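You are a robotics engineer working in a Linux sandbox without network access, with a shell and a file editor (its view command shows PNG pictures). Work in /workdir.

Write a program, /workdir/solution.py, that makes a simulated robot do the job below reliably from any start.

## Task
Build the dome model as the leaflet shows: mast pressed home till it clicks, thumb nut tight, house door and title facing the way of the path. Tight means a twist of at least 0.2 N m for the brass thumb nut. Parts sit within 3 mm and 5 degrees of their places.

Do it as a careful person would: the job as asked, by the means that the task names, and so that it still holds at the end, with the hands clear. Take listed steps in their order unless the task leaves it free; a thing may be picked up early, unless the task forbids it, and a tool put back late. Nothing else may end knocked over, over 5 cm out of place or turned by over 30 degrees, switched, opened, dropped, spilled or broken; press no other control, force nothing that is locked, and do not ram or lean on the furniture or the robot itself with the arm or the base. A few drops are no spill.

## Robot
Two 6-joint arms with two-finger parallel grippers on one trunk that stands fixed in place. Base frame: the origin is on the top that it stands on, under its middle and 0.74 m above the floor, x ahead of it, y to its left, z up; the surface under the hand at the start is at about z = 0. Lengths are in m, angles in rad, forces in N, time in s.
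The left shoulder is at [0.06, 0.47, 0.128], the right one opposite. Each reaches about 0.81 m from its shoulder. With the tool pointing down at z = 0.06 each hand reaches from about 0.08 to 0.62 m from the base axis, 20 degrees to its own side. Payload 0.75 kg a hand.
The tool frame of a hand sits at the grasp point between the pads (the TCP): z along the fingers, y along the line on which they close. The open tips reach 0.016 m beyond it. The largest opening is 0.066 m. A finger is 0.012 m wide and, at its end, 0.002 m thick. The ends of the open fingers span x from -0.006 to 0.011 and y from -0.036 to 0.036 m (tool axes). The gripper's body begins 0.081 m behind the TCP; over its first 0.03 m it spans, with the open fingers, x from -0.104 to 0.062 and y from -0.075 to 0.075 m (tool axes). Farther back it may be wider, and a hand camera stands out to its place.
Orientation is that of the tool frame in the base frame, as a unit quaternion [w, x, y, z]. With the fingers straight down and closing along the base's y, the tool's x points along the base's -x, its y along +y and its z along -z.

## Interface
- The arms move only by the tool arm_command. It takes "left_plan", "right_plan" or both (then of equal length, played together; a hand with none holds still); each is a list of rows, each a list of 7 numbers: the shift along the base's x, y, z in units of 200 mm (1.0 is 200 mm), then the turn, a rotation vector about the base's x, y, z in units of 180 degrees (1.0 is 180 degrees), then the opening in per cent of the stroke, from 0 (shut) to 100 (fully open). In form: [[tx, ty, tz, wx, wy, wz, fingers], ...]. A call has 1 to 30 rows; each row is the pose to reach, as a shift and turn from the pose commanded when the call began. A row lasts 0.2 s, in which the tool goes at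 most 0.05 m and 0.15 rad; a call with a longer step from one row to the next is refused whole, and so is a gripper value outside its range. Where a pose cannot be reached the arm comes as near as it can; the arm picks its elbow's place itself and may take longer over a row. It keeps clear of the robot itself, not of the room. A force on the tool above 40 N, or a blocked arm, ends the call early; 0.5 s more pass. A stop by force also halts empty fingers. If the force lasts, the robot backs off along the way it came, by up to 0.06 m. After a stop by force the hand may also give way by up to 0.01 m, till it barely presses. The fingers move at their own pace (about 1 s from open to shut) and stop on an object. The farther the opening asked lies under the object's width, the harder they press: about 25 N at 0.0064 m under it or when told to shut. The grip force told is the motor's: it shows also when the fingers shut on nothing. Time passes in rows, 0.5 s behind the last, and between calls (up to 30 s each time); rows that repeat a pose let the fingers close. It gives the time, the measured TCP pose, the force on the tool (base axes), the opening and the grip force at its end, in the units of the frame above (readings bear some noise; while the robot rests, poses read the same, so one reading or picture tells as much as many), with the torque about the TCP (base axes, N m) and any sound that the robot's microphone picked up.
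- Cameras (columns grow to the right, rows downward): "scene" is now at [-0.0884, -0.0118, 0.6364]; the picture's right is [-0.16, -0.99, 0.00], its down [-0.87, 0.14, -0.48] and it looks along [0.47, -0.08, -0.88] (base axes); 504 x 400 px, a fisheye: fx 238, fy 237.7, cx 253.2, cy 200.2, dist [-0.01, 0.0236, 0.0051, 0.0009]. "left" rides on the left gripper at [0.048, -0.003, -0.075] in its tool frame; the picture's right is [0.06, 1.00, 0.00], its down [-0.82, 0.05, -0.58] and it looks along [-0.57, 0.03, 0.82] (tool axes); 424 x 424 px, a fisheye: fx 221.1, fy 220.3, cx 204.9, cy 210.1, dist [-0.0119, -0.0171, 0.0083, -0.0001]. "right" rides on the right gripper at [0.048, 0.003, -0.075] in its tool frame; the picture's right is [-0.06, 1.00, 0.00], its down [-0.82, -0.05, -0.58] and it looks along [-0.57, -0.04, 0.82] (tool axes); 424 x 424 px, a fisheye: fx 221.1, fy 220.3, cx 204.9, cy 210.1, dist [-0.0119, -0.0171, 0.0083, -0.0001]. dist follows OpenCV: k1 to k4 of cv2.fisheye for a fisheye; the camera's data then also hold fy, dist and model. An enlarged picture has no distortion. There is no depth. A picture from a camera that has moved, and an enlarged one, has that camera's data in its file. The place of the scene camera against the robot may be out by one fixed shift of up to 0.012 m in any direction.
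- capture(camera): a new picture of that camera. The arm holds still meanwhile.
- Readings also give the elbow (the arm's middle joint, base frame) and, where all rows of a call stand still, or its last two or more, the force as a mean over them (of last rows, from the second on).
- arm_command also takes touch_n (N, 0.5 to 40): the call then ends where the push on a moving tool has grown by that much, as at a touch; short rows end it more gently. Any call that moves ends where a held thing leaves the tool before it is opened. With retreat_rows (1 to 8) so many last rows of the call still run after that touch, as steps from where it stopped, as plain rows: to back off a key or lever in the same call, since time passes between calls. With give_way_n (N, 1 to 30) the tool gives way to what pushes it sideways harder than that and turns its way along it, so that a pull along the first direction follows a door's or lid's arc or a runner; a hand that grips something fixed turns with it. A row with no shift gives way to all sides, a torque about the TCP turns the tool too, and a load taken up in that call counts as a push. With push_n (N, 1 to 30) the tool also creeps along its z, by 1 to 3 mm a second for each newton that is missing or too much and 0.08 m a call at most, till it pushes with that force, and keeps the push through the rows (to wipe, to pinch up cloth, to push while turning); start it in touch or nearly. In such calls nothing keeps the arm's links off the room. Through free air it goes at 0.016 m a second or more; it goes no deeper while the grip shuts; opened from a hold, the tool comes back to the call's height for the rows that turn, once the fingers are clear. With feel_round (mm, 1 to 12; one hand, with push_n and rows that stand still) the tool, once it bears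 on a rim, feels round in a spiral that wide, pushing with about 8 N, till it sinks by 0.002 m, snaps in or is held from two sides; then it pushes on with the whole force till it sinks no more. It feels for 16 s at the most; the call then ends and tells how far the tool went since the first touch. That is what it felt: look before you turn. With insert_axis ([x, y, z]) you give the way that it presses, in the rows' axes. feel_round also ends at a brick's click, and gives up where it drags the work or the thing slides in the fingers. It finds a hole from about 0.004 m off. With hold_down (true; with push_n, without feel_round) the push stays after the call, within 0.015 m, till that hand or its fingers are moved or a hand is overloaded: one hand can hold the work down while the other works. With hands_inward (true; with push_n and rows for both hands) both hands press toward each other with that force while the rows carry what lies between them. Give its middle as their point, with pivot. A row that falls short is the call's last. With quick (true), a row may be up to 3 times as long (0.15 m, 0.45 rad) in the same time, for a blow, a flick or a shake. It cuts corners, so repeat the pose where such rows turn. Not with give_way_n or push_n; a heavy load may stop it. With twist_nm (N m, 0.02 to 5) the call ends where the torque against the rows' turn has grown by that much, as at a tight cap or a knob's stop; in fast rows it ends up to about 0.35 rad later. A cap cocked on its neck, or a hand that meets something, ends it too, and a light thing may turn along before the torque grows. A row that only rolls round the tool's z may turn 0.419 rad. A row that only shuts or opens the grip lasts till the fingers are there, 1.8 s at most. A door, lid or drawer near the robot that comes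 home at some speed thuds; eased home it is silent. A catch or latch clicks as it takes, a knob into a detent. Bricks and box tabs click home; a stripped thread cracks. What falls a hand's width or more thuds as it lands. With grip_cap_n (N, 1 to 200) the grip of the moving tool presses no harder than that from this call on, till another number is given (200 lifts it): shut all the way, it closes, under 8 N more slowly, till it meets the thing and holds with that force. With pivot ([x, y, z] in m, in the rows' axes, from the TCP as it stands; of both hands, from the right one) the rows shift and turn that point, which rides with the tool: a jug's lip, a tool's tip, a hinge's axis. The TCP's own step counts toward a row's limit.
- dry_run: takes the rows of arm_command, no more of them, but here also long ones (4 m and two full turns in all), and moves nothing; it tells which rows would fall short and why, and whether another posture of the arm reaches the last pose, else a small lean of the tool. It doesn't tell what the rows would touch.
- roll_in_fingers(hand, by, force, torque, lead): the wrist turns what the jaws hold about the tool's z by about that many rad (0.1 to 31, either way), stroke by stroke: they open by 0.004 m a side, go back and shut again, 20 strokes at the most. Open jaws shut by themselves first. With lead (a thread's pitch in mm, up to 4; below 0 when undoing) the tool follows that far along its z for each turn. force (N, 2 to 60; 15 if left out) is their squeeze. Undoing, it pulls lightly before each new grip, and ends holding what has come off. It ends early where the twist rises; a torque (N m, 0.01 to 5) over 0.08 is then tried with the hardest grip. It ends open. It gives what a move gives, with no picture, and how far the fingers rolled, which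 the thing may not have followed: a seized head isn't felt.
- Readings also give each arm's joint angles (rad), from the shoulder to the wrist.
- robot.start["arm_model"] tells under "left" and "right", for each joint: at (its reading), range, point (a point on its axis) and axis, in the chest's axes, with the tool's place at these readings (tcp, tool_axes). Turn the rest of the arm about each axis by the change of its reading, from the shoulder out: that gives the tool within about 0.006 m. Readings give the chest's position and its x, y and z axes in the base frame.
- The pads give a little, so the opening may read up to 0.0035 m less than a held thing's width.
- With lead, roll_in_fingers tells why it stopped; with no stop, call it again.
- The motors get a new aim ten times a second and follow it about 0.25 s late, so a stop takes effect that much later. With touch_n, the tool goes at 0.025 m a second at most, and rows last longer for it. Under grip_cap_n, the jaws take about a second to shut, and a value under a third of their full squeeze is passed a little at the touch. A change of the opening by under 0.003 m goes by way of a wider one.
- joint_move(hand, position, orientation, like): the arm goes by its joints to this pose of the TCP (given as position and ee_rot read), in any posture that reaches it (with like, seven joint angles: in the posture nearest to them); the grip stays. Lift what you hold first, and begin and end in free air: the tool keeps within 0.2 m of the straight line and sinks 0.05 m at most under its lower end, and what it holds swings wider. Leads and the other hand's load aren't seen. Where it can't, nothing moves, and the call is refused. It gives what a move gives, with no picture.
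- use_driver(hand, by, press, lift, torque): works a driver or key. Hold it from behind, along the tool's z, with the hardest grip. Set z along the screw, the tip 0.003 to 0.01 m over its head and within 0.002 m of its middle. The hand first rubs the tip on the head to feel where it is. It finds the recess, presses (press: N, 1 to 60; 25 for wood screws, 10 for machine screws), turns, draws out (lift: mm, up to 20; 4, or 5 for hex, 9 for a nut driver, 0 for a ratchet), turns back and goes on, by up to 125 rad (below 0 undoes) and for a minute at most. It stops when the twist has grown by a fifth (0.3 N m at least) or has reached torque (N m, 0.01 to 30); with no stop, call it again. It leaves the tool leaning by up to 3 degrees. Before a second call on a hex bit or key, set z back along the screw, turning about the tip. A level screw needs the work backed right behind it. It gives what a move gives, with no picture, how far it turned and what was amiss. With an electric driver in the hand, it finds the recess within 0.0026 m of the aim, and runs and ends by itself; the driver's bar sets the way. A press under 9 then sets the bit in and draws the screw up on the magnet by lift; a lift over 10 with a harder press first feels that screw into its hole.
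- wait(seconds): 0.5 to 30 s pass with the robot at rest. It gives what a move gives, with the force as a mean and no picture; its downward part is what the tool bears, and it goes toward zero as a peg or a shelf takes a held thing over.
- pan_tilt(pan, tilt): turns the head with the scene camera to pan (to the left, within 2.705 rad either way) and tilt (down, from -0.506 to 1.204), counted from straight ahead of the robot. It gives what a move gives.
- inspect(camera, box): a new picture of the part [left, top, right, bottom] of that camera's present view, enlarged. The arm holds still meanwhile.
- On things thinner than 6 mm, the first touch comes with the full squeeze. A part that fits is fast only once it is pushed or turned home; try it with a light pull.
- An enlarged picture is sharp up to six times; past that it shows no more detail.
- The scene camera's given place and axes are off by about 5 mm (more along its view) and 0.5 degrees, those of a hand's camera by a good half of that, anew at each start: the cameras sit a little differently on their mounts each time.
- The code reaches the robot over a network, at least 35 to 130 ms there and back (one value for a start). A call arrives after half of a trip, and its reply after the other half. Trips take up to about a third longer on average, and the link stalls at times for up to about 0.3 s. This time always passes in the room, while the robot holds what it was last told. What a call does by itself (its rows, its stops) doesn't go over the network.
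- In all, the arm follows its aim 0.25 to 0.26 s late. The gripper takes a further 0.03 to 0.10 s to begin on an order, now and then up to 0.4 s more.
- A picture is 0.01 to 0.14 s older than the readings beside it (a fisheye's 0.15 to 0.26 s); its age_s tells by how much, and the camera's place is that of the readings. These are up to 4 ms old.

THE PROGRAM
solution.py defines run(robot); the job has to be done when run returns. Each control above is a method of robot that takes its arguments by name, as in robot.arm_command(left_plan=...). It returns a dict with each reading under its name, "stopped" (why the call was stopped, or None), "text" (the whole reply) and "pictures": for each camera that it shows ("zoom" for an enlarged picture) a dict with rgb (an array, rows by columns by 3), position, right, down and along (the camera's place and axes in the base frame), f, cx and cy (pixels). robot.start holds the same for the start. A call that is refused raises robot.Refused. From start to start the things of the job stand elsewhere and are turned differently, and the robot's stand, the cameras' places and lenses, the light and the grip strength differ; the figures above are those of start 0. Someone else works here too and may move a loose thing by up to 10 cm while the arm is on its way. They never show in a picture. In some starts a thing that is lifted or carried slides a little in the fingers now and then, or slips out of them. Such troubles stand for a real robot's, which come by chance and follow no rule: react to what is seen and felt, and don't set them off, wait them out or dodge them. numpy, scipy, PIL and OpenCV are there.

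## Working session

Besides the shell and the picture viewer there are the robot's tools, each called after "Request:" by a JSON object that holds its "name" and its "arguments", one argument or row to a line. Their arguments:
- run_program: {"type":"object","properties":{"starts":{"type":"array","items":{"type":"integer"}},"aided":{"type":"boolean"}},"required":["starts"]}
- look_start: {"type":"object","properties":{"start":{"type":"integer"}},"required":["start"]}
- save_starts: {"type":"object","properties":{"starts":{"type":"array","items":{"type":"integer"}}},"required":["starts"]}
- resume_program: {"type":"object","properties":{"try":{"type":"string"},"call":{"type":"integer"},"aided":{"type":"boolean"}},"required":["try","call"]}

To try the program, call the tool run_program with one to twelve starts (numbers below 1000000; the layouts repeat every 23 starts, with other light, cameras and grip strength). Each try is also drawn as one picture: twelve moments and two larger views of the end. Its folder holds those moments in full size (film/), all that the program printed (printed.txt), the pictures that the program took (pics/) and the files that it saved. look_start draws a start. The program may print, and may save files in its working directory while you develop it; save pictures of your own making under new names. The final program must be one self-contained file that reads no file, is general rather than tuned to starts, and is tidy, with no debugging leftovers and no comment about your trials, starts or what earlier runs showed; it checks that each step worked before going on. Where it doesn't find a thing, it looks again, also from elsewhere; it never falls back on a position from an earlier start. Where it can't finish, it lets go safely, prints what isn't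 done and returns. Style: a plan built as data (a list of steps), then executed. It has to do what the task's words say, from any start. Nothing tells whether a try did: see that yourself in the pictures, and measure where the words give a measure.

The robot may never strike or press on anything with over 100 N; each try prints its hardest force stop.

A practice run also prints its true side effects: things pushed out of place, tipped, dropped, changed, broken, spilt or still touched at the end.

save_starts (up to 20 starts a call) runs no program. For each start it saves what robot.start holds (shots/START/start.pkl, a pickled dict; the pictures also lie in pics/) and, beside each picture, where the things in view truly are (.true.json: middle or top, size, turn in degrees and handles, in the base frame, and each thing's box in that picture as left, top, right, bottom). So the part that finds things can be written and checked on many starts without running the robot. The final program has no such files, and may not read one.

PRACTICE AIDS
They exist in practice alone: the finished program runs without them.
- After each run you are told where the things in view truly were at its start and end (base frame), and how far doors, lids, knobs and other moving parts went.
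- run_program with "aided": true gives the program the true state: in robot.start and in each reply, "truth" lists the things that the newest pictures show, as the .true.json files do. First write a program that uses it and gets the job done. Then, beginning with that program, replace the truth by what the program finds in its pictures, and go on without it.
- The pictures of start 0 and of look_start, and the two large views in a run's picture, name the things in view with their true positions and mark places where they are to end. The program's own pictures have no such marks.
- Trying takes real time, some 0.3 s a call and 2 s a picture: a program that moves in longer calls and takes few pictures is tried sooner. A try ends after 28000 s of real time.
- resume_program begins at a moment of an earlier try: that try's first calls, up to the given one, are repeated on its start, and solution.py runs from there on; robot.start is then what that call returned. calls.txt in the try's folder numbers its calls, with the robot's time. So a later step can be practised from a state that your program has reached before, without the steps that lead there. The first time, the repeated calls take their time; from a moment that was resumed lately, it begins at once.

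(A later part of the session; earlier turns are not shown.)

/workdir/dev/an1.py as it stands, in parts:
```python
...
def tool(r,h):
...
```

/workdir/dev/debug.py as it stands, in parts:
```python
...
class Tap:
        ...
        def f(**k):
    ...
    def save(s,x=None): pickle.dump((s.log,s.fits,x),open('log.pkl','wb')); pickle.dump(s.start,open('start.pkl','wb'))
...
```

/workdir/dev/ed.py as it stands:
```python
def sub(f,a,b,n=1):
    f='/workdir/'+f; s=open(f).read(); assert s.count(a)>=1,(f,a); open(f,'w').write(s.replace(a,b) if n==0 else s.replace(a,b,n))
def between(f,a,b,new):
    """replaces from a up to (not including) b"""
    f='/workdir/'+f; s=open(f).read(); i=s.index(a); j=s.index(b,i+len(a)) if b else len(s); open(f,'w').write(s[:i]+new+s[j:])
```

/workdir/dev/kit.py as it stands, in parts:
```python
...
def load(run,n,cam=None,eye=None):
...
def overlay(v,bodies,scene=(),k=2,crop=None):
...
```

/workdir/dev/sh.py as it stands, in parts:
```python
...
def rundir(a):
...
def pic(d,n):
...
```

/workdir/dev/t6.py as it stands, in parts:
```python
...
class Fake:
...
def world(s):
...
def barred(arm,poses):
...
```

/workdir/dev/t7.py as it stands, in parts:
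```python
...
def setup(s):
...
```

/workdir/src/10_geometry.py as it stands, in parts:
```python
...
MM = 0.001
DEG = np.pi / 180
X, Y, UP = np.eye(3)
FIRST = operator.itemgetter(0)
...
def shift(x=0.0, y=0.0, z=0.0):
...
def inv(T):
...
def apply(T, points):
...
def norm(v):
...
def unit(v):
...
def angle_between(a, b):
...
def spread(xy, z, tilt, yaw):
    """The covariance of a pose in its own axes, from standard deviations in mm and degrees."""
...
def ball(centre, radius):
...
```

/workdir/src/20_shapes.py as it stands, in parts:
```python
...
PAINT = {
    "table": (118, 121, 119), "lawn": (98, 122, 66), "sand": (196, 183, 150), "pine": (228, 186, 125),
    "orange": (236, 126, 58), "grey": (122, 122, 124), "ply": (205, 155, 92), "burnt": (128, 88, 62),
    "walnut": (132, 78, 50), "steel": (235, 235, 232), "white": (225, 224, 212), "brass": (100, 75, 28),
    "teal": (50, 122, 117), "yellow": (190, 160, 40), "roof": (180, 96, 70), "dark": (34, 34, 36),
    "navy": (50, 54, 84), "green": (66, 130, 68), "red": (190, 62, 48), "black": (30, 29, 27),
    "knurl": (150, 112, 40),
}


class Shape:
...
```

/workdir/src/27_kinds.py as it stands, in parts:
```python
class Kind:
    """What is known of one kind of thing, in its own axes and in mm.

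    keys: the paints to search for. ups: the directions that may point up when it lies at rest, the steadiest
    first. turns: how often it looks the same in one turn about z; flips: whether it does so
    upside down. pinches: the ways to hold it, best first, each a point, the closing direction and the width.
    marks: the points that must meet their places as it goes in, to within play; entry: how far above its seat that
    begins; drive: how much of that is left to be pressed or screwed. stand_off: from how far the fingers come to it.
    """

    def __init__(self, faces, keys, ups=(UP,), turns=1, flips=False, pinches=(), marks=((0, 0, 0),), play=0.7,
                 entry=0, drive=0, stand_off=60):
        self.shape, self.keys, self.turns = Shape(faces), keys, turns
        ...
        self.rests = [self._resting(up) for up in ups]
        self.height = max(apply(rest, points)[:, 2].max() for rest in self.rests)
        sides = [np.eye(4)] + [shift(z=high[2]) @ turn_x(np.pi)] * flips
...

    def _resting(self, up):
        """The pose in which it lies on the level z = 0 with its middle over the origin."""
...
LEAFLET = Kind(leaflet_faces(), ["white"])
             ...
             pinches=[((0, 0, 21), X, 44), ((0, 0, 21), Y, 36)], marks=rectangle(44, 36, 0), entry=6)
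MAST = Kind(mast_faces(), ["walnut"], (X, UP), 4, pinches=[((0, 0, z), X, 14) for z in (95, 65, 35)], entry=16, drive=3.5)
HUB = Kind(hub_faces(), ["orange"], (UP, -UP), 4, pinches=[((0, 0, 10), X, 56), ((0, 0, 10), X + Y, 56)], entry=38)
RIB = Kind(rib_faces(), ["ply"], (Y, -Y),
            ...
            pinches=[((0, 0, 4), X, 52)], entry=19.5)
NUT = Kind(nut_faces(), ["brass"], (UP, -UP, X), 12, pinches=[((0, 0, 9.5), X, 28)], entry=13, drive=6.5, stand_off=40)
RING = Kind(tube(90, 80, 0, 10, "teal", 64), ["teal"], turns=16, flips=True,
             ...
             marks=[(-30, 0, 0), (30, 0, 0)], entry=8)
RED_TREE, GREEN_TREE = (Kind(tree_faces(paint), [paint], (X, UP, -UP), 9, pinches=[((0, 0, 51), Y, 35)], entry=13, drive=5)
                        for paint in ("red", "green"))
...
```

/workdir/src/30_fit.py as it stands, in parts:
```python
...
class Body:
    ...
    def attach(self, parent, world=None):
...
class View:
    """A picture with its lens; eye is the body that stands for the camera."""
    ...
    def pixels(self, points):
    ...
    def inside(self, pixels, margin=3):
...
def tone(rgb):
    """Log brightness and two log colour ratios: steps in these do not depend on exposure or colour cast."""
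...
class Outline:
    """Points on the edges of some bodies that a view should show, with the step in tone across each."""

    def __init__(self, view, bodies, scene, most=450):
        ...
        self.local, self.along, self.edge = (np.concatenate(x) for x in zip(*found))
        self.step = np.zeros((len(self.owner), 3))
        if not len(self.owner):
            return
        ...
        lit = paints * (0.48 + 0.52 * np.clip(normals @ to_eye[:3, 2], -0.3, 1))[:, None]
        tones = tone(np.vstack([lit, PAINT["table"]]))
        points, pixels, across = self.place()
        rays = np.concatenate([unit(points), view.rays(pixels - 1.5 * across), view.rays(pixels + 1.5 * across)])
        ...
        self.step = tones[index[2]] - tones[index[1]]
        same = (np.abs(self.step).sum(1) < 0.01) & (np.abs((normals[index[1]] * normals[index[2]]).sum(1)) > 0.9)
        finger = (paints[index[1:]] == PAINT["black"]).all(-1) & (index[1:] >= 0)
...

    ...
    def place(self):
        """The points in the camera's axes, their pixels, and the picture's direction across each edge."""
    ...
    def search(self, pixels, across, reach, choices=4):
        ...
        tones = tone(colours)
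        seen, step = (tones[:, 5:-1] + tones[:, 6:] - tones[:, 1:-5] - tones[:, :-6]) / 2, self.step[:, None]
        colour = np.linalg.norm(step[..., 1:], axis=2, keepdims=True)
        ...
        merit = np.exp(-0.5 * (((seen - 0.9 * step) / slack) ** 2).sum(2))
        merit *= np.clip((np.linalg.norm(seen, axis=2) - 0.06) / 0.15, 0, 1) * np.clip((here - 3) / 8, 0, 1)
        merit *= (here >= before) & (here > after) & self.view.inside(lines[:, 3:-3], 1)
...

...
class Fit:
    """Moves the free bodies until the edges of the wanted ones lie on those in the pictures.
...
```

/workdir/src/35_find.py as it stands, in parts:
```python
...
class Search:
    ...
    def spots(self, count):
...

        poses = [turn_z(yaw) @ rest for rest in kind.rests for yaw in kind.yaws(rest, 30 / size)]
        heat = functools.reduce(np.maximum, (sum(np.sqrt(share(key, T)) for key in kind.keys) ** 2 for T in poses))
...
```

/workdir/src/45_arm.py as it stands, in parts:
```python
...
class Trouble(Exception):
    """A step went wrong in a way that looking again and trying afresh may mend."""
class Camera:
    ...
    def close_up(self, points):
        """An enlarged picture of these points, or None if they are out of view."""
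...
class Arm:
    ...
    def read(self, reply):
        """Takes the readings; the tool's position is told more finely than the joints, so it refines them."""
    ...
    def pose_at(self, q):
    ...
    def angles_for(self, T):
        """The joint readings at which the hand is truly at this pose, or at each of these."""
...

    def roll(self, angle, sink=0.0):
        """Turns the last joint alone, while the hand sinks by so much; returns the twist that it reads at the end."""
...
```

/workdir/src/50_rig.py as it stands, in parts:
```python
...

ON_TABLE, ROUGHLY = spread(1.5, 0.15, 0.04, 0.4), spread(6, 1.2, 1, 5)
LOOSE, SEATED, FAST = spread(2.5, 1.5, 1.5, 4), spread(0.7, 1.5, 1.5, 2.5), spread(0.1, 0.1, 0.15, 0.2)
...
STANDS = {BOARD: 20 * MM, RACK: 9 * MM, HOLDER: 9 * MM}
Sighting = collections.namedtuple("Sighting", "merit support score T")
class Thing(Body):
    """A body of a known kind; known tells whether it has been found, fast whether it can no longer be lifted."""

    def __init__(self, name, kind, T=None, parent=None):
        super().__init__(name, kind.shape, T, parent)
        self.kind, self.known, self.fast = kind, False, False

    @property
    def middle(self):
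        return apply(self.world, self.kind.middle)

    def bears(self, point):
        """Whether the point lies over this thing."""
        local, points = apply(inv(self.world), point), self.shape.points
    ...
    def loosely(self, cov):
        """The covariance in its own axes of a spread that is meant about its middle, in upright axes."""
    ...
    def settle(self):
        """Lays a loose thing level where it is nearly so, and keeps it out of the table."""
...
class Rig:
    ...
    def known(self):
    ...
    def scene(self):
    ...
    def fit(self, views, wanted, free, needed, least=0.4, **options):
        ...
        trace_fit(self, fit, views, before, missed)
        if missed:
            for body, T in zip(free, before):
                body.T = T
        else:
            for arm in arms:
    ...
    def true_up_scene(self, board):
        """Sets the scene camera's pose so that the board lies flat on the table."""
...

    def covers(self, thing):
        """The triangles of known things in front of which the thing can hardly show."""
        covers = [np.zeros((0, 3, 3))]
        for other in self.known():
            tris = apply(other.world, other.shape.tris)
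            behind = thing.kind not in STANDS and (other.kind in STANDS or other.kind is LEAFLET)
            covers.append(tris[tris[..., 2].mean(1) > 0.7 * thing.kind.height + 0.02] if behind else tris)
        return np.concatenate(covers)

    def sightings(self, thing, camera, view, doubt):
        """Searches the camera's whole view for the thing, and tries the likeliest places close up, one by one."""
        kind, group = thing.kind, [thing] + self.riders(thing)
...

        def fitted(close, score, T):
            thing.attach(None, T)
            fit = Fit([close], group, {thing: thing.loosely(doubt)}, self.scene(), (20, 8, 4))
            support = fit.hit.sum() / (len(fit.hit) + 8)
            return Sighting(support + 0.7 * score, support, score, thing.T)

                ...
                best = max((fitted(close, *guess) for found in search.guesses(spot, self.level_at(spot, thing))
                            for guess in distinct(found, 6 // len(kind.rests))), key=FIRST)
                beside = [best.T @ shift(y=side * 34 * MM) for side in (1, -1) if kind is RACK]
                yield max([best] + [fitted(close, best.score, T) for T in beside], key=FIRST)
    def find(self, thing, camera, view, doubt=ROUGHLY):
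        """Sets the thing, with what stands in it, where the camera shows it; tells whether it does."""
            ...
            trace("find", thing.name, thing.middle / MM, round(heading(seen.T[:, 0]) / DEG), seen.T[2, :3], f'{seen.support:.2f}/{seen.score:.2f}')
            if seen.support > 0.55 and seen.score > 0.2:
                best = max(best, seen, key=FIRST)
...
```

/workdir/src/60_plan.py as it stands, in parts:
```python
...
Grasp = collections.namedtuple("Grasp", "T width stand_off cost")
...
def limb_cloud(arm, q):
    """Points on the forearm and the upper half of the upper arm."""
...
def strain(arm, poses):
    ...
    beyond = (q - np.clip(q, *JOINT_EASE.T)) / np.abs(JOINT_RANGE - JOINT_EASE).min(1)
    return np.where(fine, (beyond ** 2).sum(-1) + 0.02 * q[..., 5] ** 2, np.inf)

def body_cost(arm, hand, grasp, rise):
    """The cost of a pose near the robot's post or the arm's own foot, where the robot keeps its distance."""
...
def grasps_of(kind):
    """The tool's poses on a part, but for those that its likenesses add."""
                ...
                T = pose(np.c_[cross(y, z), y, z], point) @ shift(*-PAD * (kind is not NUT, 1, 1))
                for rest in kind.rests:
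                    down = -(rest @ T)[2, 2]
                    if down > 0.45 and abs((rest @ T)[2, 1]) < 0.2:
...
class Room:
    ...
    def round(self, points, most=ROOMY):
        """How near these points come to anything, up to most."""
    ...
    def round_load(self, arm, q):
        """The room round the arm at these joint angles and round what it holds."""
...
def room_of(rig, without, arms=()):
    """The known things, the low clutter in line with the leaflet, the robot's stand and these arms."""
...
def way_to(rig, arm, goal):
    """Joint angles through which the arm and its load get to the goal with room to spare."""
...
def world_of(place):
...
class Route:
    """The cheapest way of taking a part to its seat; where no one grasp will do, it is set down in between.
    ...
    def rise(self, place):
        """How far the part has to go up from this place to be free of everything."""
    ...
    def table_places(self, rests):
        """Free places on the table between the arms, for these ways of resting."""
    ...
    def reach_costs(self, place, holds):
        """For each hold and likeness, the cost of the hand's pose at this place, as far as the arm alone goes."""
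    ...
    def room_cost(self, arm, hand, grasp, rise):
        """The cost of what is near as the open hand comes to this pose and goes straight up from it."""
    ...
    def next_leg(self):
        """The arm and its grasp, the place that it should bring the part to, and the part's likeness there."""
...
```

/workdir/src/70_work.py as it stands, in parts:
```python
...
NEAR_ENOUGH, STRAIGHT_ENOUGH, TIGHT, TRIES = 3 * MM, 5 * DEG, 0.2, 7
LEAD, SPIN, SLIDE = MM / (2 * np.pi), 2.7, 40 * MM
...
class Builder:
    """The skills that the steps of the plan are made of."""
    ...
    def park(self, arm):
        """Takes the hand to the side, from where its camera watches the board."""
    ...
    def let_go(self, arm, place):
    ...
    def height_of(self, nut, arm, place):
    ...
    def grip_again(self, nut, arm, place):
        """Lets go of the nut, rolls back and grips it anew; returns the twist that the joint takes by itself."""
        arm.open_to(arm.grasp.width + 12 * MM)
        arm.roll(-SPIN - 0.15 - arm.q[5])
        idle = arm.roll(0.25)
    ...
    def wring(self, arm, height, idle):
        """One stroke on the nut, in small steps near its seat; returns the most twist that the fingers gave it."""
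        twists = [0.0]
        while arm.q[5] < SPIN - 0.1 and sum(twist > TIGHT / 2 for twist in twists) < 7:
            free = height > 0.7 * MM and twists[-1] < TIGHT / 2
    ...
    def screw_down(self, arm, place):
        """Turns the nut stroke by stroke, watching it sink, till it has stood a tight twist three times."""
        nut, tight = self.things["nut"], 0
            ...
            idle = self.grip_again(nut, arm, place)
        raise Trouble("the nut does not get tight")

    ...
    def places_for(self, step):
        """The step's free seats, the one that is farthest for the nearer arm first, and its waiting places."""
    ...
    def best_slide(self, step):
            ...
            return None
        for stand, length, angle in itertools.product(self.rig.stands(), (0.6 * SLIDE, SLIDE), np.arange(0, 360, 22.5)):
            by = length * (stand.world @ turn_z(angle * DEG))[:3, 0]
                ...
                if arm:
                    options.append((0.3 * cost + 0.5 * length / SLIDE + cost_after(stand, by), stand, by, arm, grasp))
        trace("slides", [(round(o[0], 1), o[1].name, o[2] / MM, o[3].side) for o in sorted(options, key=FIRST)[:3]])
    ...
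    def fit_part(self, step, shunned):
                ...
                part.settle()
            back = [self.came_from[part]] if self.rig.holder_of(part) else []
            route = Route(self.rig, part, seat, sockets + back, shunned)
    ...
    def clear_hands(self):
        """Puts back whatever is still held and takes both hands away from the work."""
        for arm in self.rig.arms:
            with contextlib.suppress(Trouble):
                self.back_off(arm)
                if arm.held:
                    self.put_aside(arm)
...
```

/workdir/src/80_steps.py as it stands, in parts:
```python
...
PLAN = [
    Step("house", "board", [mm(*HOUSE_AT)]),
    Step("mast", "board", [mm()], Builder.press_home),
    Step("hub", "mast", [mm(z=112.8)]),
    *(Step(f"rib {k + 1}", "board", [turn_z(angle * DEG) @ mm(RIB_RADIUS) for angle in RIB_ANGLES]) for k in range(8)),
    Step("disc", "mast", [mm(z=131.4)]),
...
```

```bash
cd /workdir/dev; cat > st.py <<'EOF'
from t6 import *
barred.n=0
def state(a,n):
    r,s=a.split(':'); d=glob.glob(f'/workdir/runs/{int(r):03d}_start{s}')[0]; L,F,_=pickle.load(open(d+'/log.pkl','rb'))
    b=Builder(Fake(pickle.load(open(d+'/start.pkl','rb')))); rig=b.rig; f=[f for f in F if max(f['ns'])<=n][-1]; rig.camera.eye.T=f['scene_eye']
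    for i,(a,h) in enumerate(zip(rig.arms,f['hands'])): a.errors=h[2]; a.cov=f['covs'][i]; a.hand.T=h[0]
    for k,T in f['poses'].items(): t=b.things[k]; t.parent,t.T,t.known=None,T,True
    for k,(p,fast) in f['parents'].items():
        if k not in f['poses']: continue
        t=b.things[k]; t.fast=fast
        if p and p.endswith('hand'):
            i=p.startswith('right'); a=rig.arms[i]; t.attach(a.hand); a.held=t; a.opening=0.0; a.grasp=Grasp(*f['grasps'][i])
        elif p: t.attach(b.things[p])
    rep=[r for m,_,_,r in L if m<=n and 'left_position' in r][-1]
    for a in rig.arms: a.read(rep)
    return b
EOF
cat > an21.py <<'EOF'
from st import *
b=state('26:8',725); rig=b.rig; arm=rig.arms[1]; nut=b.things['nut']; print(arm.held.name,arm.hand.at,arm.q)
r=Route(rig,nut,b.places_for(PLAN[12])[0]); _,_,place,like=r.next_leg(); print(place.T[:3,3], [p.T[:2,3] for p in r.table_places(NUT.rests[:1])])
goal=shift(z=r.rise(place))@place.T@like@inv(nut.T); q=arm.angles_for(goal); print(q,goal[:3,2])
room=room_of(rig,[nut],[rig.arms[0]]); print(room.round_load(arm,q),room.round_load(arm,arm.q))
for l in (0,.1,.2,.3,.5):
    qq=q+l*np.array([0,-1,0,0,1,0]); print(l,room.round_load(arm,qq),room.round(limb_cloud(arm,qq),.05),norm(arm.pose_at(qq)[:3,3]-goal[:3,3]))
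print([round(room.round_load(arm,x)*1000) for x in np.linspace(arm.q,q,15)])
t=time.time()
try: print(len(way_to(rig,arm,goal)))
except Trouble as e: print(e)
print(time.time()-t)
EOF
python an21.py
```

```text
nut [ 0.33 -0.4   0.28] [-0.15 -0.23  1.76  0.65  1.74 -1.8 ]
 plan nut 5.02 [(0, 'r', 76, 36), (6, 'r', 76, 20), (6, 'l', 0, 0), (1, 'l', 0, 0)]
[ 0.06  0.14  0.  ] [array([ 0.42,  0.  ]), array([ 0.06,  0.06]), array([ 0.06, -0.14]), array([ 0.14, -0.16]), array([ 0.06,  0.14]), array([ 0.22, -0.16]), array([ 0.42, -0.08]), array([ 0.46,  0.06]), array([ 0.06, -0.22]), array([ 0.06,  0.22])]
[ 1.48  0.79  0.97  0.27  1.09 -0.75] [-0.17  0.3  -0.94]
0.01626183034802095 0.025
0 0.01626183034802095 0.03126183034802095 1.2177709378935645e-16
0.1 0.009065789348039976 0.03336634449086809 0.056531133237762966
0.2 -0.002442023251500422 0.032176640433752186 0.11287018100335718
0.3 -0.005249474556935429 0.03153823187344283 0.16887369680230044
0.5 -0.005808711954819005 0.04366641454754656 0.27931090265863356
[25, 25, 25, 25, 25, 25, 25, 25, 25, 25, 1, -7, -7, -7, 16]
no clear way for the right arm
5.380437850952148
```

```bash
cd /workdir/dev; cat > an21.py <<'EOF'
from st import *
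import kit
for a,n,part in (('26:7',760,'nut'),('26:9',1258,'green tree 2'),('26:12',1434,'green tree 1'),('26:12',1690,'title')):
    b=state(a,n); rig=b.rig; p=b.things[part]; p.settle()
    print(a,p.middle,p.world[:3,2],p.world[:3,0],p.parent and p.parent.name)
    r=Route(rig,p,b.places_for([s for s in PLAN if s.part==part][0])[0])
    for arm in rig.arms:
        G=grasps_of(p.kind); H=[(arm,g) for g in G]; c0,r0=r.reach_costs(r.places[0],H); c1,r1=r.reach_costs(r.places[1],H); t=c0.min(1)+c1.min(1)
        for h in np.argsort(t)[:2]:
            if t[h]<np.inf:
                T0,T1=(world_of(r.places[i])@r.likes[c[h].argmin()]@G[h].T for i,c in enumerate((c0,c1)))
                print('  ',arm.side,h,np.array([c0[h].min(),c1[h].min(),r.room_cost(arm,T0,G[h],r0),r.room_cost(arm,T1,G[h],r1),body_cost(arm,T0,G[h],r0)]),arm.angles_for(T0))
EOF
python an21.py; cd ..; python - <<'EOF'
import pickle
L=pickle.load(open('runs/026_start7/log.pkl','rb'))[0]
print([(n,r['text'][:90]) for n,name,k,r in L if name=='dry_run' and 755<n<765][:3], [n for n,name,k,r in L if name=='dry_run' and 690<n<850])
EOF
```

```text
26:7 [ 0.08 -0.08  0.01] [ 0. -0.  1.] [ 0.87  0.5  -0.  ] None
   left 0 [ 0.    0.55  0.77  0.63  0.  ] [ 1.52  0.75  1.1   0.01  1.32 -0.06]
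   left 1 [ 0.    0.55  0.77  0.63  0.  ] [ 1.52  0.75  1.1   0.01  1.32 -0.06]
26:9 [ 0.06  0.2   0.02] [ 0.51 -0.86  0.  ] [-0.  0.  1.] None
   left 19 [ 0.3   1.29   inf   inf  0.  ] [ 1.41  0.34  1.94  0.16  1.37  0.36]
   left 17 [ 0.9   0.72  0.89   inf  0.  ] [ 1.49  0.56  1.72  0.07  1.72 -2.5 ]
   right 14 [ 0.7   0.68  0.48   inf  0.  ] [ 1.41  0.81  1.18  0.89  0.6  -1.24]
   right 17 [ 0.8   0.68   inf   inf  0.  ] [ 1.34  0.96  0.92  0.97  0.95 -1.03]
26:12 [ 0.28 -0.5   0.08] [-0.  0.  1.] [-0.77 -0.64 -0.  ] board
   right 12 [ 0.32  0.3   0.     inf   inf] [-0.43 -0.67  2.66  0.44  0.84 -1.04]
   right 11 [ 0.34  0.3   0.     inf   inf] [ 0.33 -0.62  2.64 -0.63  0.91  1.36]
26:12 [ 0.1   0.08  0.02] [-0.  0.  1.] [ 0.87 -0.5   0.  ] None
   left 8 [ 0.17  0.14  0.01   inf  0.5 ] [ 1.62  0.2   2.04 -0.42  0.78  1.4 ]
   left 84 [ 0.17  0.14  0.01   inf  1.5 ] [ 1.67  0.18  2.07 -0.43  0.79  1.45]
   right 39 [ 0.03  0.    0.     inf  0.  ] [ 1.49  0.8   0.97 -0.07  1.39 -1.09]
   right 79 [ 0.06  0.03  0.    0.97  0.5 ] [ 1.49  0.8   0.98  0.1   1.31 -1.14]
[(756, 'left hand would fall short: row 9, 10, 11, 12, 13, 14, 15, 16, 17 (row 9: the arm would me'), (757, 'left hand would fall short: row 9, 10, 11, 12, 13, 14, 15, 16, 17 (row 9: the arm would me'), (758, 'left hand would fall short: row 10, 11, 12, 13, 14, 15, 16, 17 (row 10: the arm would meet')] [693, 694, 695, 696, 697, 698, 699, 700, 721, 722, 723, 724, 750, 751, 752, 753, 754, 755, 756, 757, 758, 759, 760, 761, 762, 763, 764, 765, 766, 767, 768, 769, 770, 771, 772, 773, 774, 775, 776, 777, 778, 779, 780, 781, 782, 783, 784, 785, 786, 787, 788, 789, 790, 791, 792, 793, 794, 795, 796, 797, 798, 799, 820, 821]
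```

```bash
cd /workdir; python dev/tr.py 26:4 975 1060 -v | grep -E 'fit \[[0-9]+,|lowered|plan' | sed -E 's/(left|right) hand\[[^]]*\]//g' | cut -c1-200; python dev/cr.py 26:4 330 o1041:20,20,80,80 1041:20,20,80,80 o1042:0,0,100,100
```

```text
975 plan nut 4.97 [(0, 'r', 47, 20), (7, 'r', 47, 20), (7, 'l', 0, 0), (1, 'l', 0, 0)]
979 fit [977, 978, 979] nut:0.80 board:0.69 rack:0.91 |   nut[-0.3 -0.6 -0.4 0.3 -0.3 0.1] board[-0.1 -0.5 0. 0. 0. -0. ]
983 fit [981, 982, 983] nut:0.78 board:0.65 rack:0.93 |   nut[0.1 -0. -0.1 0.2 -0.2 0.1] board[0.1 0. -0. -0. -0. 0. ]
1014 plan nut 4.45 [(0, 'r', 76, 21), (7, 'r', 76, 21), (7, 'l', 0, 0), (1, 'l', 0, 0)]
1021 fit [1019, 1020, 1021] nut:0.48 board:0.87 rack:0.91 holder:0.00 |   nut[-0.1 -0.1 1. -0.7 1.1 -0. ] board[0.1 -0.4 0. -0. 0. 0.1]
1025 fit [1023, 1024, 1025] nut:0.42 board:0.94 rack:0.89 holder:0.00 |   nut[0. -0.1 -0.6 -0.2 0.3 -0. ] board[1.1 -0.5 0. 0. 0. -0. ]
1037 fit [1035, 1036, 1037] nut:0.45 board:0.93 rack:0.90 holder:0.00 |   nut[-0. -0.1 0. -0.2 0.3 -0. ] board[-0.1 -0.1 -0. -0. -0. 0. ]
1037 lowered nut -0.6 [0.8 1.1 -0.4 1.4]
1043 fit [1041, 1042, 1043] MISSED nut:0.38 board:0.86 rack:0.92 holder:0.00 |   nut[-0.1 0.1 0. 0.2 0.1 -0.3] board[-0.3 -0.3 0. -0. 0. 0. ]
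1043 fit [1041, 1042, 1043] MISSED nut:0.37 board:0.87 rack:0.93 holder:0.00 |   nut[-0.1 0.1 0.2 0.6 0.1 -2. ] board[-0.5 -0.4 0. -0. 0. 0. ]
1060 plan nut 0.9 [(0, 'l', 0, 0), (1, 'l', 0, 0)]
```

View /workdir/v/a.png

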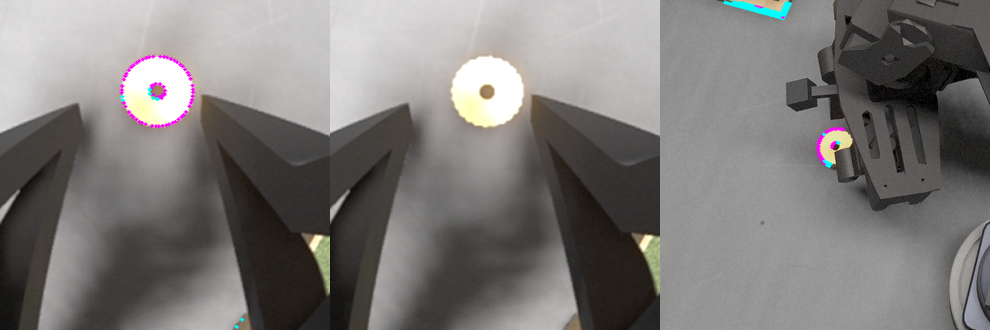

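```bash
cd /workdir; python - <<'EOF'
import pickle,json,glob
from PIL import Image
L=pickle.load(open('runs/026_start8/log.pkl','rb'))[0]; last=None
for n,name,k,r in L:
    for t in r.get('truth') or []:
        if t['name']=='green model tree' and t['centre'][1]<0.4:
            v=(tuple(round(x,3) for x in t['centre']),t['tilt'],t['yaw'])
            if last is None or max(abs(a-b) for a,b in zip(v[0],last[0]))>0.002: print(n,v); last=v
EOF
python dev/tr.py 26:8 0 30 -v | grep 'find green' | cut -c1-120;  python dev/tr.py 26:8 | cut -c1-60 | sed -n 3,14p; python dev/cr.py 26:8 330 735:0,0,100,100 o735:0,0,100,100 715:0,0,100,100
```

```text
1 ((0.323, 0.298, 0.047), 166, 90.0)
330 ((0.321, 0.299, 0.047), 166, 91.0)
441 ((0.32, 0.294, 0.046), 155, 91.0)
442 ((0.319, 0.278, 0.039), 127, 93.0)
597 ((0.319, 0.28, 0.039), 128, 92.0)
20 find green tree 1 [412.9 538.7 38.4] 14 [-0. -0. 1.] 0.72/0.54
21 find green tree 2 [581.4 -66.8 38. ] -2 [-0. -0. 1.] 0.42/0.16
22 find green tree 2 [549.3 -111.3 38. ] 35 [0. 0. 1.] 0.53/0.15
23 find green tree 2 [548.2 -110.4 38.3] -3 [-0. 0. 1.] 0.48/0.15
24 find green tree 2 [549.9 -109.5 38. ] -1 [-0. -0. 1.] 0.48/0.14
26 house 0.62 r20r20 L0.9 L0.9 C20>-0.8/1.1 shut42.9 L4.4 L4
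75 mast 0.01 l0l0 L2.2 L1.3 L1.0 C18>-0.0/1.0 shut12.7 L2.2 
129 hub 0.68 r20r20 L2.5 L0.4 C21>-0.2/1.2 shut54.6 L3.0 L7.
191 rib 1 0.63 l10l10 L0.5 L0.5 C21>-0.3/0.6 shut5.2 L1.8 L1
248 rib 2 0.33 l0l0 L1.0 L0.9 C20>0.3/0.8 shut5.2 L2.6 L1.5 
307 rib 3 0.3 l0l0 L0.5 L2.1 L0.4 C17>-0.6/0.9 shut5.2 L2.9T
363 rib 4 0.25 l0l0 L1.2 L2.7 L0.5 C18>-0.4/1.2 shut5.2 L4.7
418 rib 5 0.23 l0l0 L0.2 L4.1 L0.8 C17>-0.4/1.2 shut5.2 L3.3
471 rib 6 0.19 l0l0 L0.2 L2.6 L0.3 C18>0.6/0.7 shut5.2 L5.8T
522 rib 7 0.18 l0l0 L2.0 L4.3 L0.2 C16>-0.9/1.0 shut5.2 L1.3
575 rib 8 0.09 l0l0 L3.4 L4.8 L0.4 C18>0.0/1.1 shut5.2 L0.8 
629 disc 1.3 r20r20 L1.7 L1.1 C20>-0.1/0.9 shut47.1 L3.7 L6.
```

View /workdir/v/a.png

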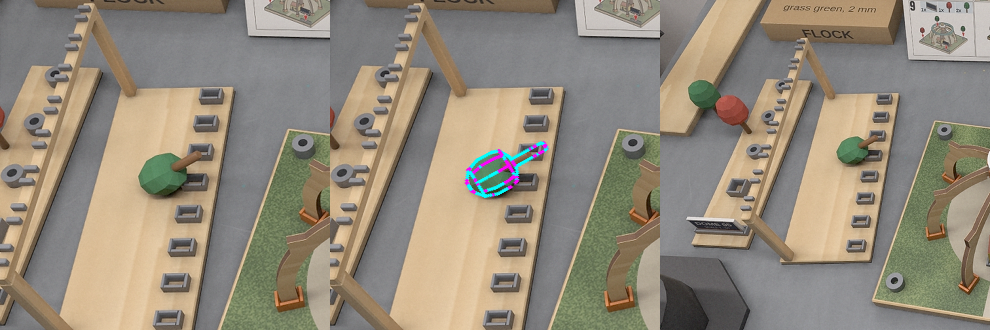

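```bash
cd /workdir; cat > /tmp/e.py <<'EOF'
import sys; sys.path.insert(0,'/workdir/dev')
from ed import *
# left wrist
sub('src/45_arm.py','''    def roll(self, angle, sink=0.0):''','''    @property
    def spin(self):
        """The last joint's angle, counted the way that a nut is tightened."""
        return self.q[5] * (self.link.axes[5] @ self.link.tool[:3, 2])

    def roll(self, angle, sink=0.0):''')
sub('src/70_work.py','arm.q[5]','arm.spin',0)
between('src/70_work.py','''        """Turns the nut stroke by stroke''','''        raise Trouble("the nut does not get tight")''','''        """Turns the nut stroke by stroke, watching it sink, till it has stood well over a tight twist more than once."""
        nut, surplus = self.things["nut"], []
        nut.attach(place.base)
        arm.held, nut.fast, start = None, True, self.height_of(nut, arm, place)
        idle = arm.roll(0.12)
        for stroke in range(24):
            height = self.height_of(nut, arm, place)
            if stroke > 3 and height > max(start, NUT.drive) - 1.2 * MM:
                nut.fast = False
                raise Trouble("the nut does not catch the thread")
            twist = self.wring(arm, height, idle)
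            if twist > 1.05 * TIGHT and height < 2 * MM:
                surplus.append(twist - TIGHT)
            if len(surplus) == 5 or len(surplus) > 1 and sum(surplus) > 0.9 * TIGHT:
                return self.let_go(arm, place)
            idle = self.grip_again(nut, arm, place)
''')
sub('src/70_work.py','for twist in twists) < 7:','for twist in twists) < 8:')
# glints
sub('src/20_shapes.py','''    "knurl": (150, 112, 40),
}
''','''    "knurl": (150, 112, 40),
}
METALS, GLINTS = (PAINT["brass"], PAINT["knurl"]), ((240, 205, 120), (255, 252, 225))
''')
sub('src/30_fit.py','''with the step in tone across each."""''','''with the steps in tone that each may have."""''')
sub('src/30_fit.py','''        self.step = np.zeros((len(self.owner), 3))
''','')
sub('src/30_fit.py','''        tones = tone(np.vstack([lit, PAINT["table"]]))
        points, pixels''','''        metal = (paints[:, None] == METALS).all(2).any(1, keepdims=True)
        glints = GLINTS * any(tuple(body.shape.paints[0]) in METALS for body in bodies)
        tones = np.stack([tone(np.vstack([np.where(metal, shine, lit), PAINT["table"]])) for shine in (lit, *glints)], 1)
        points, pixels''')
sub('src/30_fit.py','same = (np.abs(self.step).sum(1) < 0.01)','same = (np.abs(self.step[:, 0]).sum(1) < 0.01)')
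between('src/30_fit.py','''        seen, step = (tones''','''        merit *= np.clip((np.linalg''','''        seen, merit = (tones[:, 5:-1] + tones[:, 6:] - tones[:, 1:-5] - tones[:, :-6]) / 2, 0
        for step in self.step.swapaxes(0, 1)[:, :, None]:
            loose = 0.3 * np.linalg.norm(step[..., 1:], axis=2, keepdims=True) + 0.2 * np.abs(seen[..., :1])
            slack = np.concatenate([0.35 + 0.4 * np.abs(step[..., :1]) + 0 * loose, 0.12 + loose, 0.15 + loose], 2)
            merit = np.maximum(merit, np.exp(-0.5 * (((seen - 0.9 * step) / slack) ** 2).sum(2)))
''')
# leaning things
sub('src/27_kinds.py','''ups=(UP,), turns=1''','''ups=(UP,), leans=(), turns=1''')
sub('src/27_kinds.py','''    first. turns:''','''    first; leans: others in which it may be found. turns:''')
sub('src/27_kinds.py','''        self.height = max(''','''        self.lies = self.rests + [self._resting(up) for up in leans]
        self.height = max(''')
sub('src/27_kinds.py','(X, UP), 4,','(X, UP), turns=4,')
sub('src/27_kinds.py','(UP, -UP), 4,','(UP, -UP), turns=4,')
sub('src/27_kinds.py','(UP, -UP, X), 12,','(UP, -UP, X), turns=12,')
sub('src/27_kinds.py','(X, UP, -UP), 9, pinches','(X, UP, -UP), [X - 0.8 * UP], turns=9,\n                             pinches')
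sub('src/35_find.py','for rest in kind.rests for yaw','for rest in kind.lies for yaw')
sub('src/35_find.py','        for rest in kind.rests:\n            height','        for rest in kind.lies:\n            height')
sub('src/50_rig.py','ON_TABLE, ROUGHLY = spread(1.5, 0.15, 0.04, 0.4), spread(6, 1.2, 1, 5)','ON_TABLE, ROUGHLY, ASKEW = spread(1.5, 0.15, 0.04, 0.4), spread(6, 1.2, 1, 5), spread(4, 3, 12, 8)')
sub('src/50_rig.py','''        def fitted(close, score, T):
            thing.attach(None, T)
            fit = Fit([close], group, {thing: thing.loosely(doubt)}''','''        def fitted(close, score, T, cov=doubt):
            thing.attach(None, T)
            fit = Fit([close], group, {thing: thing.loosely(cov)}''')
sub('src/50_rig.py','''6 // len(kind.rests))), key=FIRST)
''','''6 // len(kind.lies))), key=FIRST)
                if kind.pinches and kind not in STANDS and best.support < 0.75:
                    askew = fitted(close, best.score, fitted(close, best.score, best.T, ASKEW).T, ASKEW)
                    best = askew if askew.support > best.support + 0.1 else best
''')
# the post between shoulder and hand
sub('src/60_plan.py','''    return np.where(fine, (beyond ** 2).sum(-1) + 0.02 * q[..., 5] ** 2, np.inf)''','''    out, post = (poses[..., :3, 3] - arm.link.shoulder)[..., :2], -arm.link.shoulder[:2]
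    round_post = np.maximum(0, 1 - np.abs(unit(out) @ (post[1], -post[0])) / 0.14) * ((out - post) @ post > 0)
    return np.where(fine, (beyond ** 2).sum(-1) + 0.02 * q[..., 5] ** 2 + 8 * round_post ** 2, np.inf)''')
sub('src/70_work.py','''            back = [self.came_from[part]] if''','''            for arm in self.rig.arms:
                if not arm.held:
                    self.park(arm)
            back = [self.came_from[part]] if''')
sub('src/70_work.py','(0.6 * SLIDE, SLIDE), np','(0.6 * SLIDE, 0.8 * SLIDE, SLIDE), np')
sub('src/70_work.py','0.5 * length / SLIDE','2 * length / SLIDE')
EOF
python /tmp/e.py; cd dev; cat t7.py | head -50; cat p7.sh
```

```text
from sh import *
import kit
def setup(s):
    d=rundir(f'16:{s}'); L=logof(d)[0]; st=pickle.load(open(d+'/start.pkl','rb')); b=Builder(Fake(st)); rig=b.rig
    pics=[(x[2],pic(d,x[0])) for x in L if x[1] in('capture','inspect')]
    for x in L:
        if 'left_position' in x[3]:
            for a in rig.arms: a.read(x[3])
    whole=View(pics[0][1],rig.camera.eye); tiles=[View(p,rig.camera.eye) for k,p in pics[1:13]]; gains=[exposure(whole,t) for t in tiles]
    def up(points):
        px=whole.pixels(points); m=(px.min(0)+px.max(0))/2
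        if not whole.inside(m,10): return None
        half=np.clip(np.ptp(px,axis=0).max()/2,42,130); m=np.clip(m,half,whole.size-half)
        r=whole.rays(m+half*np.array([(-1,-1),(1,-1),(1,1),(-1,1),(0,1),(0,-1),(1,0),(-1,0)])); fl=r[:,:2]/np.maximum(r[:,2:],.3); f=504/np.ptp(fl,axis=0).max(); c=-fl.min(0)*f
        v=View(dict(rgb=np.zeros((504,504,3),np.uint8),f=f,cx=c[0],cy=c[1]),whole.eye); rays=v.rays(np.stack(np.meshgrid(np.arange(504.),np.arange(504.)),-1))
        im=cv2.remap(whole.rgb,whole.project(rays).astype(np.float32),None,cv2.INTER_CUBIC).astype(float)
        for t,g in sorted(zip(tiles,gains),key=lambda t:-norm(t[0].pixels(points).mean(0)-t[0].size/2)):
            q=t.project(rays); ok=t.inside(q,2)
            if ok.any(): im[ok]=(cv2.remap(t.rgb,q.astype(np.float32),None,cv2.INTER_CUBIC)*g)[ok]
        return View(dict(rgb=np.clip(im,0,255).astype(np.uint8),f=f,cx=c[0],cy=c[1]),whole.eye)
    rig.camera.close_up=up
    return b,whole,[View(p,a.camera.eye) for (k,p),a in zip(pics[13:],rig.arms)]
if __name__=='__main__':
  for s in map(int,sys.argv[1:]):
    log=[]; kit.trace=lambda *a:log.append(a); kit.trace_fit=lambda rig,fit,*a:log.append([round(fit.support(x),2) for x in fit.wanted])
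    b,v,hands=setup(s); rig=b.rig; t0=time.time()
    rig.find(b.board,rig.camera,v,spread(15,15,1,6)); rig.true_up_scene(b.board); T=truth(s); tb=[t for t in T if t['name']=='site board'][0]
    off=b.board.at-tb['centre']; out=f'{s} yaw {wrap(heading(b.board.T[:,0])/DEG-tb["yaw"],360):.0f}'
    for th in rig.things[1:]:
        if th.parent is None:
            n=len(log); ok=rig.find(th,rig.camera,v); x=b.things['title'] if th is b.holder else b.things['rib 4'] if th is b.rack else th
            d=min(norm(x.middle-off-t['centre']) for t in T)*1000
            best=' '.join(l[5] for l in log[n:])
            if not ok or len(log)-n>1 or (d>12 and th.name not in('leaflet','ring','nut')): out+=f' | {th.name} {"ok" if ok else "NO"} n{len(log)-n} d{d:.0f} {best}'
    stands=[t for t in rig.known() if t.kind in STANDS]
    for a,h in zip(rig.arms,hands):
        rig.true_up_camera(a); rig.fit([h],stands,{},[b.board],reaches=(44,16,6,3),tries=40); out+=f' {log[-1]}'
    print(out,f'{time.time()-t0:.0f}s',flush=True)
cd /workdir/dev; (python t7.py 0 1 3 5 8 11 > /tmp/a.txt 2>&1 & python t7.py 14 15 16 17 19 22 > /tmp/b.txt 2>&1; wait); cat /tmp/a.txt /tmp/b.txt
```

```bash
cd /workdir/dev; sed -i "s/th is b.holder/th.name=='holder'/; s/th is b.rack/th.name=='rack'/" t7.py; cat > an21.py <<'EOF'
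from st import *
import kit
from sh import pic,rundir
b=state('26:8',735); rig=b.rig; d=rundir('26:8'); whole=View(pic(d,727),rig.camera.eye); close=View(pic(d,735),rig.camera.eye)
rig.camera.close_up=lambda P: close if close.inside(close.pixels(P.mean(0)),100) else None
t=b.things['green tree 2']; t0=time.time(); print(rig.find(t,rig.camera,whole),t.middle*1000,angle_between(t.T[:3,2],UP)/DEG,time.time()-t0)
b=state('26:4',1043); rig=b.rig; d=rundir('26:4'); n=b.things['nut']
vs=[View(pic(d,1041),rig.arms[1].camera.eye)]; rig.fit(vs,[n],{n:rig.slack(n)},[n],reaches=(14,7,4))
EOF
python an21.py 2>&1 | cut -c1-200; bash p7.sh | cut -c1-260
```

```text
 find green tree 2 [ 315.97  272.89   39.8 ] 108 [ 0.78  0.14 -0.61] 0.74/0.68
True [ 315.97  272.89   39.8 ] 127.86186690646481 6.992588996887207
   fit [0]  nut:0.88 | right hand[-0.  0.  0.1 -0. -0. -0. ] nut[ 0.1 0.2 0.5 0. -0. -0.5]
0 yaw -0 | nut ok n4 d98 0.53/0.29 0.56/0.29 0.62/0.33 0.52/0.29 [0.9, 0.89, 0.96] [0.93, 0.82, 0.89] 83s
1 yaw -0 | green tree 2 ok n2 d4 0.72/0.52 0.77/0.51 [0.93, 0.91, 0.92] [0.9, 0.81, 0.89] 82s
3 yaw -0 | disc ok n4 d145 0.49/0.53 0.50/0.52 0.70/0.45 0.46/0.50 | nut ok n4 d99 0.56/0.27 0.65/0.26 0.65/0.32 0.70/0.38 | red tree ok n3 d3 0.77/0.39 0.74/0.38 0.77/0.46 | green tree 1 ok n2 d2 0.74/0.47 0.81/0.67 | green tree 2 ok n4 d3 0.53/0.50 0.72/0.33
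5 yaw -0 | rack ok n3 d3 0.76/0.41 0.14/0.29 0.95/0.51 | hub ok n4 d2 0.63/0.62 0.44/0.14 0.34/0.10 0.43/0.09 | green tree 2 ok n4 d2 0.82/0.29 0.86/0.21 0.84/0.32 0.90/0.29 [0.93, 0.92, 0.92] [0.92, 0.81, 0.9] 96s
8 yaw -1 | red tree ok n1 d16 0.66/0.77 | green tree 2 NO n4 d218 0.60/0.17 0.52/0.18 0.54/0.18 0.46/0.17 [0.89, 0.91, 0.93] [0.91, 0.82, 0.81] 85s
11 yaw -0 [0.91, 0.93, 0.92] [0.93, 0.83, 0.91] 84s
14 yaw -0 [0.94, 0.91, 0.92] [0.92, 0.81, 0.91] 78s
15 yaw 0 [0.89, 0.93, 0.93] [0.9, 0.79, 0.88] 81s
16 yaw 0 | green tree 2 ok n1 d229 0.81/0.76 [0.88, 0.9, 0.94] [0.93, 0.85, 0.89] 80s
17 yaw -1 | green tree 1 ok n4 d2 0.70/0.50 0.73/0.51 0.73/0.50 0.74/0.50 | green tree 2 ok n4 d3 0.79/0.27 0.81/0.37 0.72/0.31 0.82/0.36 [0.92, 0.9, 0.88] [0.91, 0.81, 0.87] 92s
19 yaw -0 [0.9, 0.89, 0.93] [0.92, 0.7, 0.87] 83s
22 yaw 0 | nut ok n2 d128 0.51/0.31 0.84/0.66 | green tree 1 ok n3 d21 0.75/0.46 0.69/0.57 0.67/0.63 | green tree 2 ok n3 d2 0.75/0.46 0.69/0.57 0.73/0.56 [0.91, 0.91, 0.96] [0.94, 0.8, 0.87] 88s
```

```bash
cd /workdir/dev; cat > t11.py <<'EOF'
from t7 import *
ims=[]
for a in sys.argv[1:]:
    s,*names=a.split(','); log=[]; kit.trace=lambda *a:log.append(a); kit.trace_fit=lambda *a:None
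    b,v,hands=setup(int(s)); rig=b.rig; rig.find(b.board,rig.camera,v,spread(15,15,1,6)); rig.true_up_scene(b.board)
    for th in rig.things[1:]:
        if th.parent is None:
            n=len(log); ok=rig.find(th,rig.camera,v)
            if th.name.replace(' ','') in names:
                c=rig.camera.close_up(ball(th.middle,1.4*th.kind.radius)); print(s,th.name,ok,[(l[2].round(),l[4].round(1),l[5]) for l in log[n:]])
                ims.append(np.vstack([cv2.resize(x,(200,200),interpolation=cv2.INTER_AREA) for x in (c.rgb[100:400,100:400],overlay(c,[th],rig.scene(),1)[100:400,100:400])])); names.remove(th.name.replace(' ',''))
            if not names: break
Image.fromarray(np.hstack(ims)).save(f'/workdir/v/{os.environ.get("O","a")}.png')
EOF
(O=a python t11.py 0,nut 3,disc,nut > /tmp/a.txt 2>&1 & O=b python t11.py 8,redtree 22,greentree1 > /tmp/b.txt 2>&1; wait); cat /tmp/a.txt /tmp/b.txt | sed 's/array//g; s/  */ /g'; python -c "
from PIL import Image; import numpy as np
Image.fromarray(np.hstack([np.array(Image.open(f'/workdir/v/{x}.png')) for x in 'ab'])).save('/workdir/v/a.png')"
```

```text
0 nut True [(([ 320., -109., 34.]), ([ 1., 0., 0.]), '0.53/0.29'), (([ 362., 31., 33.]), ([ 1., -0., -0.]), '0.56/0.29'), (([370., -47., 33.]), ([ 1., -0., -0.]), '0.62/0.33'), (([ 299., 80., 33.]), ([ 1., 0., 0.]), '0.52/0.29')]
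3 disc True [(([ 588., -186., 3.]), ([ 0., -0., 1.]), '0.49/0.53'), (([ 588., -183., 3.]), ([ 0., -0., 1.]), '0.50/0.52'), (([ 585., 193., 3.]), ([ 0., -0., 1.]), '0.70/0.45'), (([588., -22., 3.]), ([ 0., 0., 1.]), '0.46/0.50')]
3 nut True [(([ 273., 110., 34.]), ([ 1., -0., -0.]), '0.56/0.27'), (([251., -77., 33.]), ([ 1., 0., 0.]), '0.65/0.26'), (([314., -26., 33.]), ([ 1., 0., -0.]), '0.65/0.32'), (([ 320., 52., 33.]), ([ 1., 0., -0.]), '0.70/0.38')]
8 red tree True [(([ 362., 459., 39.]), ([-0., -0., 1.]), '0.66/0.77')]
22 green tree 1 True [(([ 463., 274., 30.]), ([ 0., -0., 1.]), '0.75/0.46'), (([ 428., 246., 38.]), ([ 0., -0., 1.]), '0.69/0.57'), (([ 402., 541., 18.]), ([ 1., 0., -0.]), '0.67/0.63')]
```

View /workdir/v/a.png

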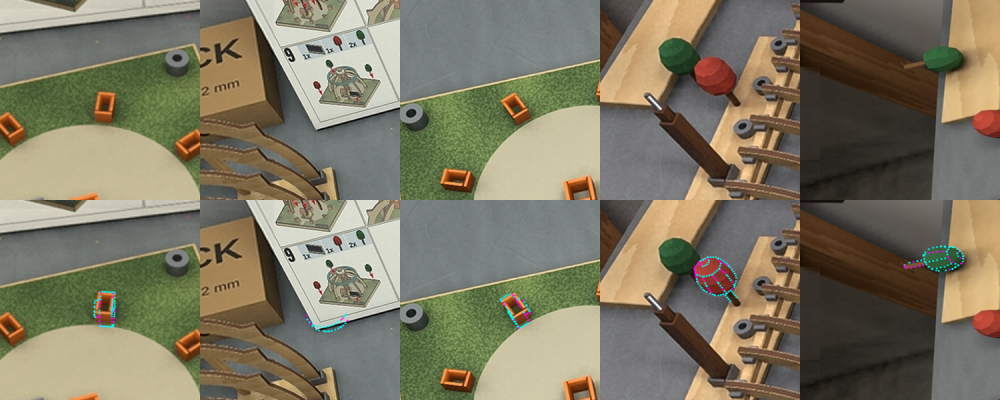

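```bash
cd /workdir; cat > /tmp/e.py <<'EOF'
import sys; sys.path.insert(0,'/workdir/dev')
from ed import *
between('src/50_rig.py','    def covers(','    def sightings(','''    def covers(self, thing):
        """The triangles of known things that hide the thing or may be taken for it; flat ground is not among them."""
        covers = [np.zeros((0, 3, 3))]
        for other in self.known():
            tris = apply(other.world, other.shape.tris)
            if thing.kind not in STANDS and (other.kind in STANDS or other.kind is LEAFLET):
                tris = tris[(tris[..., 2].mean(1) > 0.7 * thing.kind.height + 0.02) | (other.shape.paints == PAINT["orange"]).all(1)]
            covers.append(tris)
        return np.concatenate(covers)

''')
sub('src/50_rig.py','''            return Sighting(support + 0.7 * score, support''','''            misses = sum(norm(place - thing.middle) < 20 * MM for place in thing.missed_at)
            return Sighting(support + 0.7 * score - 0.15 * misses, support''')
sub('src/50_rig.py','''if kind.pinches and kind not in STANDS and best.support < 0.75:''','''if kind.pinches and kind not in STANDS and best.support < 0.75 and best.score > 0.5:''')
sub('src/50_rig.py','if seen.support > 0.55 and seen.score > 0.2:','if seen.support > 0.55 and seen.score > 0.2 and seen.merit > 0.78:')
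sub('src/50_rig.py','''self.kind, self.known, self.fast = kind, False, False''','''self.kind, self.known, self.fast, self.missed_at = kind, False, False, []''')
sub('src/50_rig.py','''    """A body of a known kind; known tells whether it has been found, fast whether it can no longer be lifted."""''','''    """A body of a known kind.

    known: it has been found. fast: it can no longer be lifted. missed_at: where a close look has not shown it.
    """''')
sub('src/50_rig.py','''        if missed:
            raise Trouble(f"the {missed[0].name} is not where it was")''','''        if missed:
            missed[0].missed_at.append(missed[0].middle)
            missed[0].known = bool(missed[0].parent)
            raise Trouble(f"the {missed[0].name} is not where it was")''')
EOF
python /tmp/e.py; cd dev; (python t7.py 0 5 > /tmp/a.txt 2>&1 & python t7.py 3 22 > /tmp/b.txt 2>&1; wait); cat /tmp/a.txt /tmp/b.txt | cut -c1-300; python -c "
from PIL import Image; import numpy as np,glob
Image.fromarray(np.hstack([np.array(Image.open(sorted(glob.glob(f'/workdir/runs/016_start{s}/pics/*scene.png'))[1]).convert('RGB'))[60:360,130:] for s in (0,3)])).save('/workdir/v/a.png')"
```

```text
0 yaw -0 [0.89, 0.89, 0.96] [0.92, 0.82, 0.89] 84s
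5 yaw -0 | rack ok n3 d3 0.76/0.41 0.14/0.29 0.95/0.51 | hub ok n4 d2 0.63/0.62 0.21/0.19 0.22/0.20 0.39/0.15 | green tree 2 ok n4 d2 0.82/0.29 0.86/0.21 0.84/0.32 0.90/0.29 [0.93, 0.92, 0.92] [0.92, 0.81, 0.9] 90s
3 yaw -0 | disc ok n4 d145 0.49/0.53 0.50/0.52 0.70/0.45 0.46/0.50 | red tree ok n3 d3 0.77/0.39 0.74/0.38 0.77/0.46 | green tree 1 ok n2 d2 0.74/0.47 0.81/0.67 | green tree 2 ok n4 d3 0.53/0.50 0.72/0.33 0.70/0.35 0.72/0.28 [0.91, 0.87, 0.85] [0.92, 0.79, 0.9] 91s
22 yaw 0 | green tree 1 ok n3 d21 0.75/0.46 0.69/0.57 0.67/0.63 | green tree 2 ok n3 d2 0.75/0.46 0.69/0.57 0.73/0.56 [0.91, 0.91, 0.96] [0.94, 0.8, 0.87] 85s
```

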